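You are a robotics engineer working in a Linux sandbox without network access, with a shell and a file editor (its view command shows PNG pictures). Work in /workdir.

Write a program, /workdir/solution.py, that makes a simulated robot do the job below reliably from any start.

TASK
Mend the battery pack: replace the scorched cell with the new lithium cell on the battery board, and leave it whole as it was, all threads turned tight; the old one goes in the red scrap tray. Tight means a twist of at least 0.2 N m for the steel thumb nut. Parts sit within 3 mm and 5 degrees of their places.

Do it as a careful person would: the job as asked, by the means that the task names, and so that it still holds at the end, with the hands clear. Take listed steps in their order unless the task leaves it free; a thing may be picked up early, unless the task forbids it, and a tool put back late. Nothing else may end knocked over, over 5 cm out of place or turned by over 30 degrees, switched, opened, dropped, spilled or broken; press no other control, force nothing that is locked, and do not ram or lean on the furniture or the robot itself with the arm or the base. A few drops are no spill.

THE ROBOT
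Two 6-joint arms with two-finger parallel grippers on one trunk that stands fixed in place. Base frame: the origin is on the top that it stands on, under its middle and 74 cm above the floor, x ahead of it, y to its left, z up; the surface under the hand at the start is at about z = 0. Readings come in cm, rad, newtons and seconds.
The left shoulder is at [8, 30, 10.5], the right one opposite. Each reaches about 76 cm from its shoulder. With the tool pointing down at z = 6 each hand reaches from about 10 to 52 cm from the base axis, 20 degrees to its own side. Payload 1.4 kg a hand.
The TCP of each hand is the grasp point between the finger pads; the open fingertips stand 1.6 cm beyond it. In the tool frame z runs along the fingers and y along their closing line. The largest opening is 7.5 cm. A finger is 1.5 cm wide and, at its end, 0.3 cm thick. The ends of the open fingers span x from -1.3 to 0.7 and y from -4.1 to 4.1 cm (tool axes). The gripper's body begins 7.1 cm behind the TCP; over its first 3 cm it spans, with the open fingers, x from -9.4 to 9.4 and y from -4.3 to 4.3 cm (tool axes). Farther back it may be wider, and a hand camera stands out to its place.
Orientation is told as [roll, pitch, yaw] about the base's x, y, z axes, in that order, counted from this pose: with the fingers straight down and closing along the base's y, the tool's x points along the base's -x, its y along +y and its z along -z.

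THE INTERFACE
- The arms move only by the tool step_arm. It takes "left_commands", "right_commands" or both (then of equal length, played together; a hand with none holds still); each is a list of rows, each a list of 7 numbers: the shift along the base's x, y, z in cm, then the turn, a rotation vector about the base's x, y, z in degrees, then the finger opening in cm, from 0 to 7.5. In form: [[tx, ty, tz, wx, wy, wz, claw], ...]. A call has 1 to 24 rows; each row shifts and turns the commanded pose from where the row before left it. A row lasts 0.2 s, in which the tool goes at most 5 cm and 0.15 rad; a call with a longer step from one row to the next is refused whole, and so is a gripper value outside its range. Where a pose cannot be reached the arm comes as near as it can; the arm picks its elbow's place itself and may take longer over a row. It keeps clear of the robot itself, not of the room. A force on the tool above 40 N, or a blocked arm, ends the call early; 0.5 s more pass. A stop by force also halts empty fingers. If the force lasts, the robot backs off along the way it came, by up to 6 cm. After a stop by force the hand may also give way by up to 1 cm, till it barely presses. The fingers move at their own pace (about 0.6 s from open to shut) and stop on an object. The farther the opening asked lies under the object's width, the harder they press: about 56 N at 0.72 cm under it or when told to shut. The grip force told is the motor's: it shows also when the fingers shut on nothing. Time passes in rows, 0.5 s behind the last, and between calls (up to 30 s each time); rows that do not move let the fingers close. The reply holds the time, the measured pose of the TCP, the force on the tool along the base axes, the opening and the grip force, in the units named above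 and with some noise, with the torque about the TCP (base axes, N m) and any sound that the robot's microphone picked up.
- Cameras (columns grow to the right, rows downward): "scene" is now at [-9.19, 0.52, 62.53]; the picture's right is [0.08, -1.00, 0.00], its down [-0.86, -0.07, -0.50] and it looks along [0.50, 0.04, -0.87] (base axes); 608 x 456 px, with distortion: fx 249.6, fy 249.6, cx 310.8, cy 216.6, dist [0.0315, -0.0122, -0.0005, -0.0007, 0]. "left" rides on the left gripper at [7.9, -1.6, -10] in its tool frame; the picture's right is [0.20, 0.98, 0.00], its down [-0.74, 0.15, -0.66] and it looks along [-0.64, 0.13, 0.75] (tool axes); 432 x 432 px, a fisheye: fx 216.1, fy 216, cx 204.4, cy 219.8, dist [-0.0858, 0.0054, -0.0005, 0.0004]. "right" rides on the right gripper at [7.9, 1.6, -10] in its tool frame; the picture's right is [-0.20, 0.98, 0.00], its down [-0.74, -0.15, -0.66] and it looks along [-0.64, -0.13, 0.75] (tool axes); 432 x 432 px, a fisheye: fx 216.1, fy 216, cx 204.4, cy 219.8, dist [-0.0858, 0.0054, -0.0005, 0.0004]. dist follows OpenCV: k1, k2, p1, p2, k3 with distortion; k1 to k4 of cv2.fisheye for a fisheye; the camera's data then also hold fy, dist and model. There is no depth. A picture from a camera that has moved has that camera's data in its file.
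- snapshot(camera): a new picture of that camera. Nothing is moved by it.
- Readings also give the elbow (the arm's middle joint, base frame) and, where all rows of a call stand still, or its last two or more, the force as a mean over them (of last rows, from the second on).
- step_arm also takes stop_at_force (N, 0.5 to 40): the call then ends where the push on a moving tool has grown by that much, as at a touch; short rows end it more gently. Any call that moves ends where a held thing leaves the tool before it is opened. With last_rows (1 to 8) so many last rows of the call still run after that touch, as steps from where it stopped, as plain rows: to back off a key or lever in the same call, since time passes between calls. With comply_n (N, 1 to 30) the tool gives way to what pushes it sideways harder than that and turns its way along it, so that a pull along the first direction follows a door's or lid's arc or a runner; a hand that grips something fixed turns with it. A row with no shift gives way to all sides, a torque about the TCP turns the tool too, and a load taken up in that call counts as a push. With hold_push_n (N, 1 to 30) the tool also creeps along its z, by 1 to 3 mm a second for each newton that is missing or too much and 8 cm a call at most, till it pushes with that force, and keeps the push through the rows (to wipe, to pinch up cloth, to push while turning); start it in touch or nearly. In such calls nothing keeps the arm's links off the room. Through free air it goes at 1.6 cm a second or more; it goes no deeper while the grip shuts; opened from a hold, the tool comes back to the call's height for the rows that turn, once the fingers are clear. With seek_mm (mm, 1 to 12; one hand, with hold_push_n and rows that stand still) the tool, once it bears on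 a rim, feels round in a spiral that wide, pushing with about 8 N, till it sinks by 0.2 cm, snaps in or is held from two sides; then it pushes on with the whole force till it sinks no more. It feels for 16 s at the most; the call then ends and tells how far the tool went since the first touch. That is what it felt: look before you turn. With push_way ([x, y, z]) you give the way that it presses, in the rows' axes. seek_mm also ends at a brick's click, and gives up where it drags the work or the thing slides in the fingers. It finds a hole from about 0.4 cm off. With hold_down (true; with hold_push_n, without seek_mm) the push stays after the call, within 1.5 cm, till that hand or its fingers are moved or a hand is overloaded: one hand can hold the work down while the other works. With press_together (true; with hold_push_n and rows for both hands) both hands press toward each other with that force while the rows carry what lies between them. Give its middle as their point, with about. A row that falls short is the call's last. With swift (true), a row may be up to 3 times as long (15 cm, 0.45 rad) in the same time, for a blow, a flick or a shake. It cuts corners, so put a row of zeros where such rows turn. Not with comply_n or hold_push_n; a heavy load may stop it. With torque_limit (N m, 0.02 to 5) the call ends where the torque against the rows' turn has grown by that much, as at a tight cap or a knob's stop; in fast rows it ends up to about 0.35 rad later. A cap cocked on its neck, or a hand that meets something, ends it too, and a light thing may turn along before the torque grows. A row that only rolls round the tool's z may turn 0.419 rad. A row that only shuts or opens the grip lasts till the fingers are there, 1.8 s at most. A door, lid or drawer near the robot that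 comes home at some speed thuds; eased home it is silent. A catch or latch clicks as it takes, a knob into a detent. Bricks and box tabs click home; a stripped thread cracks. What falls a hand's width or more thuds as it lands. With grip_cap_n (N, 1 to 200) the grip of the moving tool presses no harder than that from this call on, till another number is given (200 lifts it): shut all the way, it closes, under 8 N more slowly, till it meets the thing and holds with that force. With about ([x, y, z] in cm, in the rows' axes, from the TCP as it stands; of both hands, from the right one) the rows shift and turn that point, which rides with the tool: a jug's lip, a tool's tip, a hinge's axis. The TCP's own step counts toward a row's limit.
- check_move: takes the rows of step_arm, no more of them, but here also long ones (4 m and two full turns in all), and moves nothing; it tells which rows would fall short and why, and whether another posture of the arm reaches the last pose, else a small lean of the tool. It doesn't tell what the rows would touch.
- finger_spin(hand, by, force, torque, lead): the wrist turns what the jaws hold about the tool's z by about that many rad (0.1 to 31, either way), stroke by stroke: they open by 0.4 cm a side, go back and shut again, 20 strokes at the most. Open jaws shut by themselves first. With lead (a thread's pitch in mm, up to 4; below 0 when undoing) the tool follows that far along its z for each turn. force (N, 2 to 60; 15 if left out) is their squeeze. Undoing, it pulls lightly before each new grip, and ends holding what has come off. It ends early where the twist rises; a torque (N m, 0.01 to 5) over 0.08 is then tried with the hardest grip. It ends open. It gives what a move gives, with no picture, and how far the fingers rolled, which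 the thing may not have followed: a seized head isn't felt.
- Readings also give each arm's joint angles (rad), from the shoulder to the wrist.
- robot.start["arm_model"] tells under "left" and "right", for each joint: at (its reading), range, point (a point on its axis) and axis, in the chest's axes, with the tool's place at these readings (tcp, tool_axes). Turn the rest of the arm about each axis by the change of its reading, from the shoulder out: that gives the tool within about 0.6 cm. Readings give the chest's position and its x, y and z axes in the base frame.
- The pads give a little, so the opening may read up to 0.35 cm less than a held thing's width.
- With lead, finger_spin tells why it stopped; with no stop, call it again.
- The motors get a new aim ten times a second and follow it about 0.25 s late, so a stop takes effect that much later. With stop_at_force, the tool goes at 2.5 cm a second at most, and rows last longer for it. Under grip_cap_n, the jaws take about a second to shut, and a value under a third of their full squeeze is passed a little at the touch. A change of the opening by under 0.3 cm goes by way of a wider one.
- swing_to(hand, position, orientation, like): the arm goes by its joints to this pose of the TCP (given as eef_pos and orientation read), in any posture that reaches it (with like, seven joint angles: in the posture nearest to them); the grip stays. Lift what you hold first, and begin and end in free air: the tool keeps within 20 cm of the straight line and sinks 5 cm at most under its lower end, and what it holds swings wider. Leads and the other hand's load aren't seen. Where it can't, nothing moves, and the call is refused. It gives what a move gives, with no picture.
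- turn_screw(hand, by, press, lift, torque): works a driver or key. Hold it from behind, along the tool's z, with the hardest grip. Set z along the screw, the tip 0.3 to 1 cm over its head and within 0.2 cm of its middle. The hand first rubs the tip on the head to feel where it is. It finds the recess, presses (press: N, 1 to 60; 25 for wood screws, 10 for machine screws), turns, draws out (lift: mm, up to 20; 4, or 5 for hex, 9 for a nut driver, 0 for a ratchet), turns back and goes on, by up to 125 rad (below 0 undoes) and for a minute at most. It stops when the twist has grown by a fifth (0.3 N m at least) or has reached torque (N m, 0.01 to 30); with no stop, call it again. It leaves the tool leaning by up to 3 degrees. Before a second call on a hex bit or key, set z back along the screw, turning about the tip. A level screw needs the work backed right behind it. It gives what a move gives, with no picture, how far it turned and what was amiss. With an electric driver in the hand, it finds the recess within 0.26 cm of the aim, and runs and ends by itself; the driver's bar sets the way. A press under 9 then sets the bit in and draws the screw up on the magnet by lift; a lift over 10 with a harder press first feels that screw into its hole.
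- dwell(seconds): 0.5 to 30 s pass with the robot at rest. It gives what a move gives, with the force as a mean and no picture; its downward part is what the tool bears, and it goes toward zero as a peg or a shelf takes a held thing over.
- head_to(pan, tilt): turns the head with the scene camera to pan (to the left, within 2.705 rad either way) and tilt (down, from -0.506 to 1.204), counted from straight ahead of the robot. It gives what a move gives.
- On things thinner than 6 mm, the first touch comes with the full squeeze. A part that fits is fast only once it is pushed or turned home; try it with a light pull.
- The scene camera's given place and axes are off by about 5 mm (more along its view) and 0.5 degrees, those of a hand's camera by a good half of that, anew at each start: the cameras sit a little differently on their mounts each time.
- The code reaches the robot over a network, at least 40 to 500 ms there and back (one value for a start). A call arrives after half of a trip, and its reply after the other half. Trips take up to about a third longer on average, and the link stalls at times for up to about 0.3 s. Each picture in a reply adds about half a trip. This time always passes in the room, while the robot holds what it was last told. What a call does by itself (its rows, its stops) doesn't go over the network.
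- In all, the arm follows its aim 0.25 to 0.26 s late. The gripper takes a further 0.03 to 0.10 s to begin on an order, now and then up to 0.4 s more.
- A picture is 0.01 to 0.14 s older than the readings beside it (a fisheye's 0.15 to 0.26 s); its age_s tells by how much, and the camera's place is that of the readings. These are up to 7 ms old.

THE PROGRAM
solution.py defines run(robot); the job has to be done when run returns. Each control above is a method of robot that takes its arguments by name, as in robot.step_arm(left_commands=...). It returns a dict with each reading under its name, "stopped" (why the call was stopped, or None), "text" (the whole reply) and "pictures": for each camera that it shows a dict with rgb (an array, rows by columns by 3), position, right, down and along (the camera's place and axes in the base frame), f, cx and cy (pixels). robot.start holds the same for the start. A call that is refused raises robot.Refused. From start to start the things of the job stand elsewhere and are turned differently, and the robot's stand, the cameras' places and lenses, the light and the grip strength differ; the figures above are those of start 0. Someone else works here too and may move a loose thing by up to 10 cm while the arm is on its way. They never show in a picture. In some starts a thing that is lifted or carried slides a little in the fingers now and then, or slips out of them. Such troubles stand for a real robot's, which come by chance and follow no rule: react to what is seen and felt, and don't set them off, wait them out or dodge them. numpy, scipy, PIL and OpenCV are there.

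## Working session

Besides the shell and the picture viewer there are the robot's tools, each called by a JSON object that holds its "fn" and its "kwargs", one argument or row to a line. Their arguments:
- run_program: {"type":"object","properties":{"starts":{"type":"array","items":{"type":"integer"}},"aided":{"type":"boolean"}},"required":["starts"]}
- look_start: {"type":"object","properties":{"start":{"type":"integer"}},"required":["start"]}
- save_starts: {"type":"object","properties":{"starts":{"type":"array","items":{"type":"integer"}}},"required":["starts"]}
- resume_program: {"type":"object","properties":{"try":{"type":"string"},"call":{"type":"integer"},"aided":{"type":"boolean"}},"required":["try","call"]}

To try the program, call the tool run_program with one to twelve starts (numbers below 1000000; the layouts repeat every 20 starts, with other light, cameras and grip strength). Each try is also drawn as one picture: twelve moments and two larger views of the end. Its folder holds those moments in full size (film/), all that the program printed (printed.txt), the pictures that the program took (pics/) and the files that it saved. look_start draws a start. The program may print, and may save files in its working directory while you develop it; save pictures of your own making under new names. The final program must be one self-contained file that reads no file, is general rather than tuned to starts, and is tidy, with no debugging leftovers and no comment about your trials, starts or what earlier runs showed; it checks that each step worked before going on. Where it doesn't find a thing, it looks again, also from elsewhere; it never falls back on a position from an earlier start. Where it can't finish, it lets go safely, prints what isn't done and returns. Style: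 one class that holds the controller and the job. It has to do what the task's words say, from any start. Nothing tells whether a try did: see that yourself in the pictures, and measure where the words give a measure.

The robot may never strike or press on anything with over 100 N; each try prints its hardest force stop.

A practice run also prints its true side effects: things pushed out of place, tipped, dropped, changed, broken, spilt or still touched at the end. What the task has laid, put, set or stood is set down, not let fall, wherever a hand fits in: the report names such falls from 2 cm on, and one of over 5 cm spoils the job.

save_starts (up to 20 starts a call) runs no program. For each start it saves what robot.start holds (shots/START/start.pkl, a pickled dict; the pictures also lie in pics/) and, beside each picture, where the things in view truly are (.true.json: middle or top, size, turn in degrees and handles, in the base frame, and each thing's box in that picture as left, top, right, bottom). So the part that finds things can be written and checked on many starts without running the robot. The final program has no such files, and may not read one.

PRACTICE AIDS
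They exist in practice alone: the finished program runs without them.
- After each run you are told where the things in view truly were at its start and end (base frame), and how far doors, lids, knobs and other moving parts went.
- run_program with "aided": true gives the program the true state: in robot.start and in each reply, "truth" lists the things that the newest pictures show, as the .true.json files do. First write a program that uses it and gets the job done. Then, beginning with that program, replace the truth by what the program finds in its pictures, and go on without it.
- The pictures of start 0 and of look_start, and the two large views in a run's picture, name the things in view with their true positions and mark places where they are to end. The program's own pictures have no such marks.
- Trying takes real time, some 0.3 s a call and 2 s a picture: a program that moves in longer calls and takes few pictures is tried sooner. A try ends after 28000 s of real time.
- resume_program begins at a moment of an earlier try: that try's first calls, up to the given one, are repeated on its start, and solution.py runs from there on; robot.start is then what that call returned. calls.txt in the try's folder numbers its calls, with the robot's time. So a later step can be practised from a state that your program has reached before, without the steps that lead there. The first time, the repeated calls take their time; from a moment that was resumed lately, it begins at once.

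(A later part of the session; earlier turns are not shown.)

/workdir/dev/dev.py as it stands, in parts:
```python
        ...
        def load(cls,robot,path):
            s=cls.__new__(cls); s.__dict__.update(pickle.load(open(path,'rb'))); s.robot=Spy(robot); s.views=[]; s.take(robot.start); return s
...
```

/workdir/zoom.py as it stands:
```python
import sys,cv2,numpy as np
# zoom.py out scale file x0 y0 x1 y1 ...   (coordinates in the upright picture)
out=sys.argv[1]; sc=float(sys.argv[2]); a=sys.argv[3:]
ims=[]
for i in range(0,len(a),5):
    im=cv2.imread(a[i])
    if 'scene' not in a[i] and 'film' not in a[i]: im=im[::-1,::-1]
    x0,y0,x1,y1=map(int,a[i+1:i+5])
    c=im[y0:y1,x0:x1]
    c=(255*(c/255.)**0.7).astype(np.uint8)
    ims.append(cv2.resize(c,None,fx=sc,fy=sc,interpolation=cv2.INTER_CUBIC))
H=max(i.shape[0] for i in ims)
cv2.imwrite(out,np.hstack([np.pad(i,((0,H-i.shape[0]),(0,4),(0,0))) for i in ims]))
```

View /workdir/v/a.png

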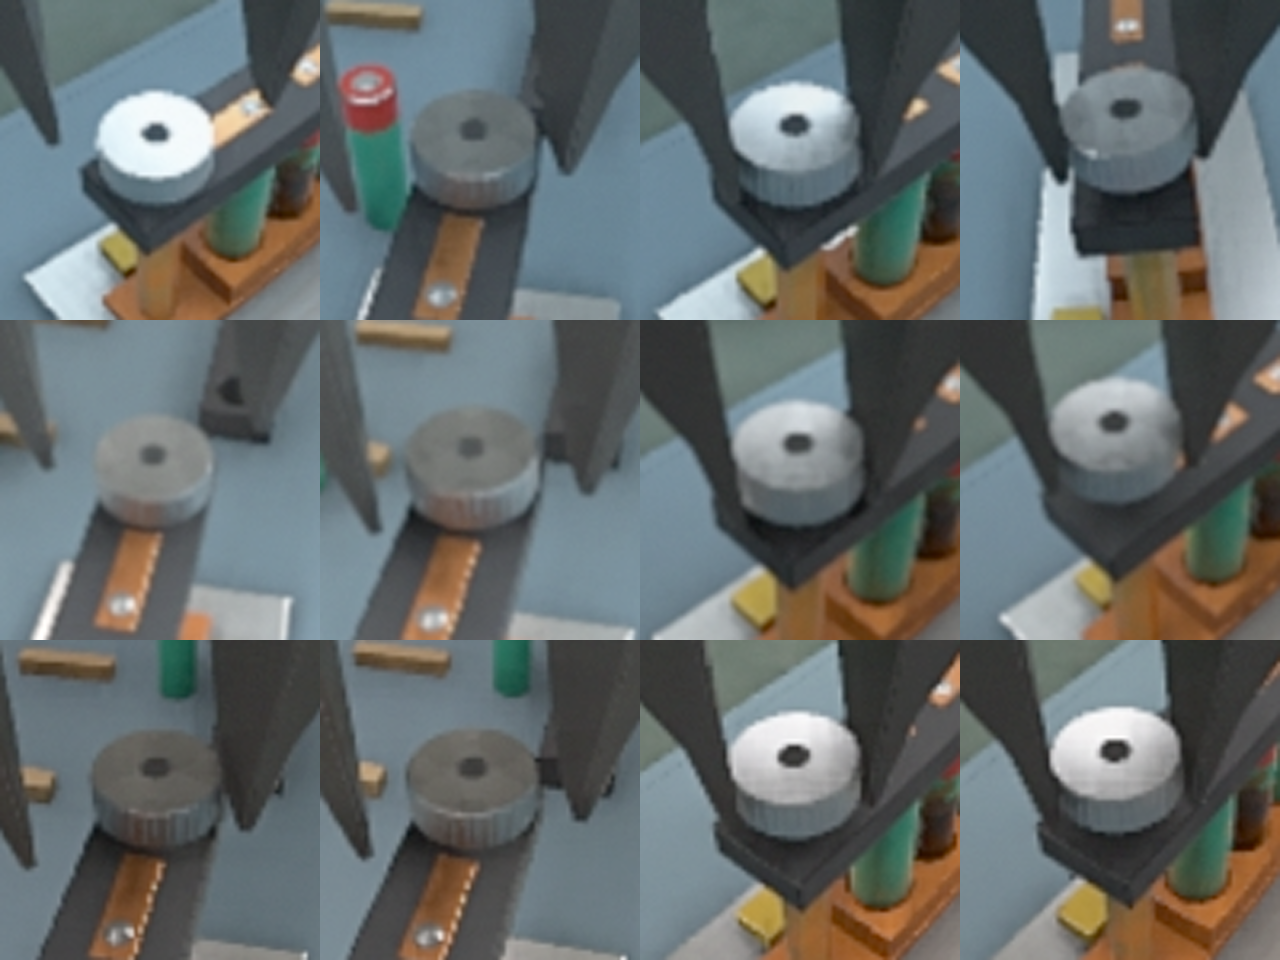

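```bash
cd /workdir && python3 - <<'E'
import json,glob
for n in (0,11):
    t=json.load(open(glob.glob('shots/%d/pics/*scene.true.json'%n)[0]))
    for x in (t if isinstance(t,list) else t['things']):
        if any(k in x['name'] for k in('tray','scrap','bar','scorched')): print(x)
E
python3 zoom.py v/a.png 7 shots/0/pics/000_scene.png 200 160 290 225 shots/11/pics/000_scene.png 220 160 310 225
```

```text
{'name': 'contact bar', 'centre': [32.0, 2.0, 9.2], 'size': [16.4, 2.6, 1.0], 'yaw': -90.0, 'tilt': 0, 'foot_top_z': [8.7, 9.7], 'box': [287, 177, 348, 190]}
{'name': 'scorched cell', 'centre': [32.0, 0.8, 5.5], 'size': [1.8, 1.8, 6.5], 'yaw': -90.0, 'tilt': 0, 'foot_top_z': [2.2, 8.7], 'box': [318, 189, 325, 199]}
{'name': 'scrap', 'top': [33.0, 26.0, 1.4], 'size': [11.4, 8.4], 'yaw': -90.0}
{'name': 'red scrap tray', 'centre': [33.0, 26.0, 2.4], 'size': [12.0, 9.0, 2.8], 'yaw': -90.0, 'tilt': 0, 'foot_top_z': [1.0, 3.8], 'box': [212, 175, 260, 206]}
{'name': 'contact bar', 'centre': [27.0, -13.0, 9.2], 'size': [16.4, 2.6, 1.0], 'yaw': -90.0, 'tilt': 0, 'foot_top_z': [8.7, 9.7], 'box': [238, 236, 317, 273]}
{'name': 'scorched cell', 'centre': [27.0, -14.2, 5.5], 'size': [1.8, 1.8, 6.5], 'yaw': -90.0, 'tilt': 0, 'foot_top_z': [2.2, 8.7], 'box': [281, 255, 290, 268]}
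{'name': 'scrap', 'top': [29.5, 3.3, 1.4], 'size': [11.4, 8.4], 'yaw': -11.0}
{'name': 'red scrap tray', 'centre': [29.5, 3.3, 2.4], 'size': [12.0, 9.0, 2.8], 'yaw': -11.0, 'tilt': 0, 'foot_top_z': [1.0, 3.8], 'box': [181, 258, 230, 322]}
```

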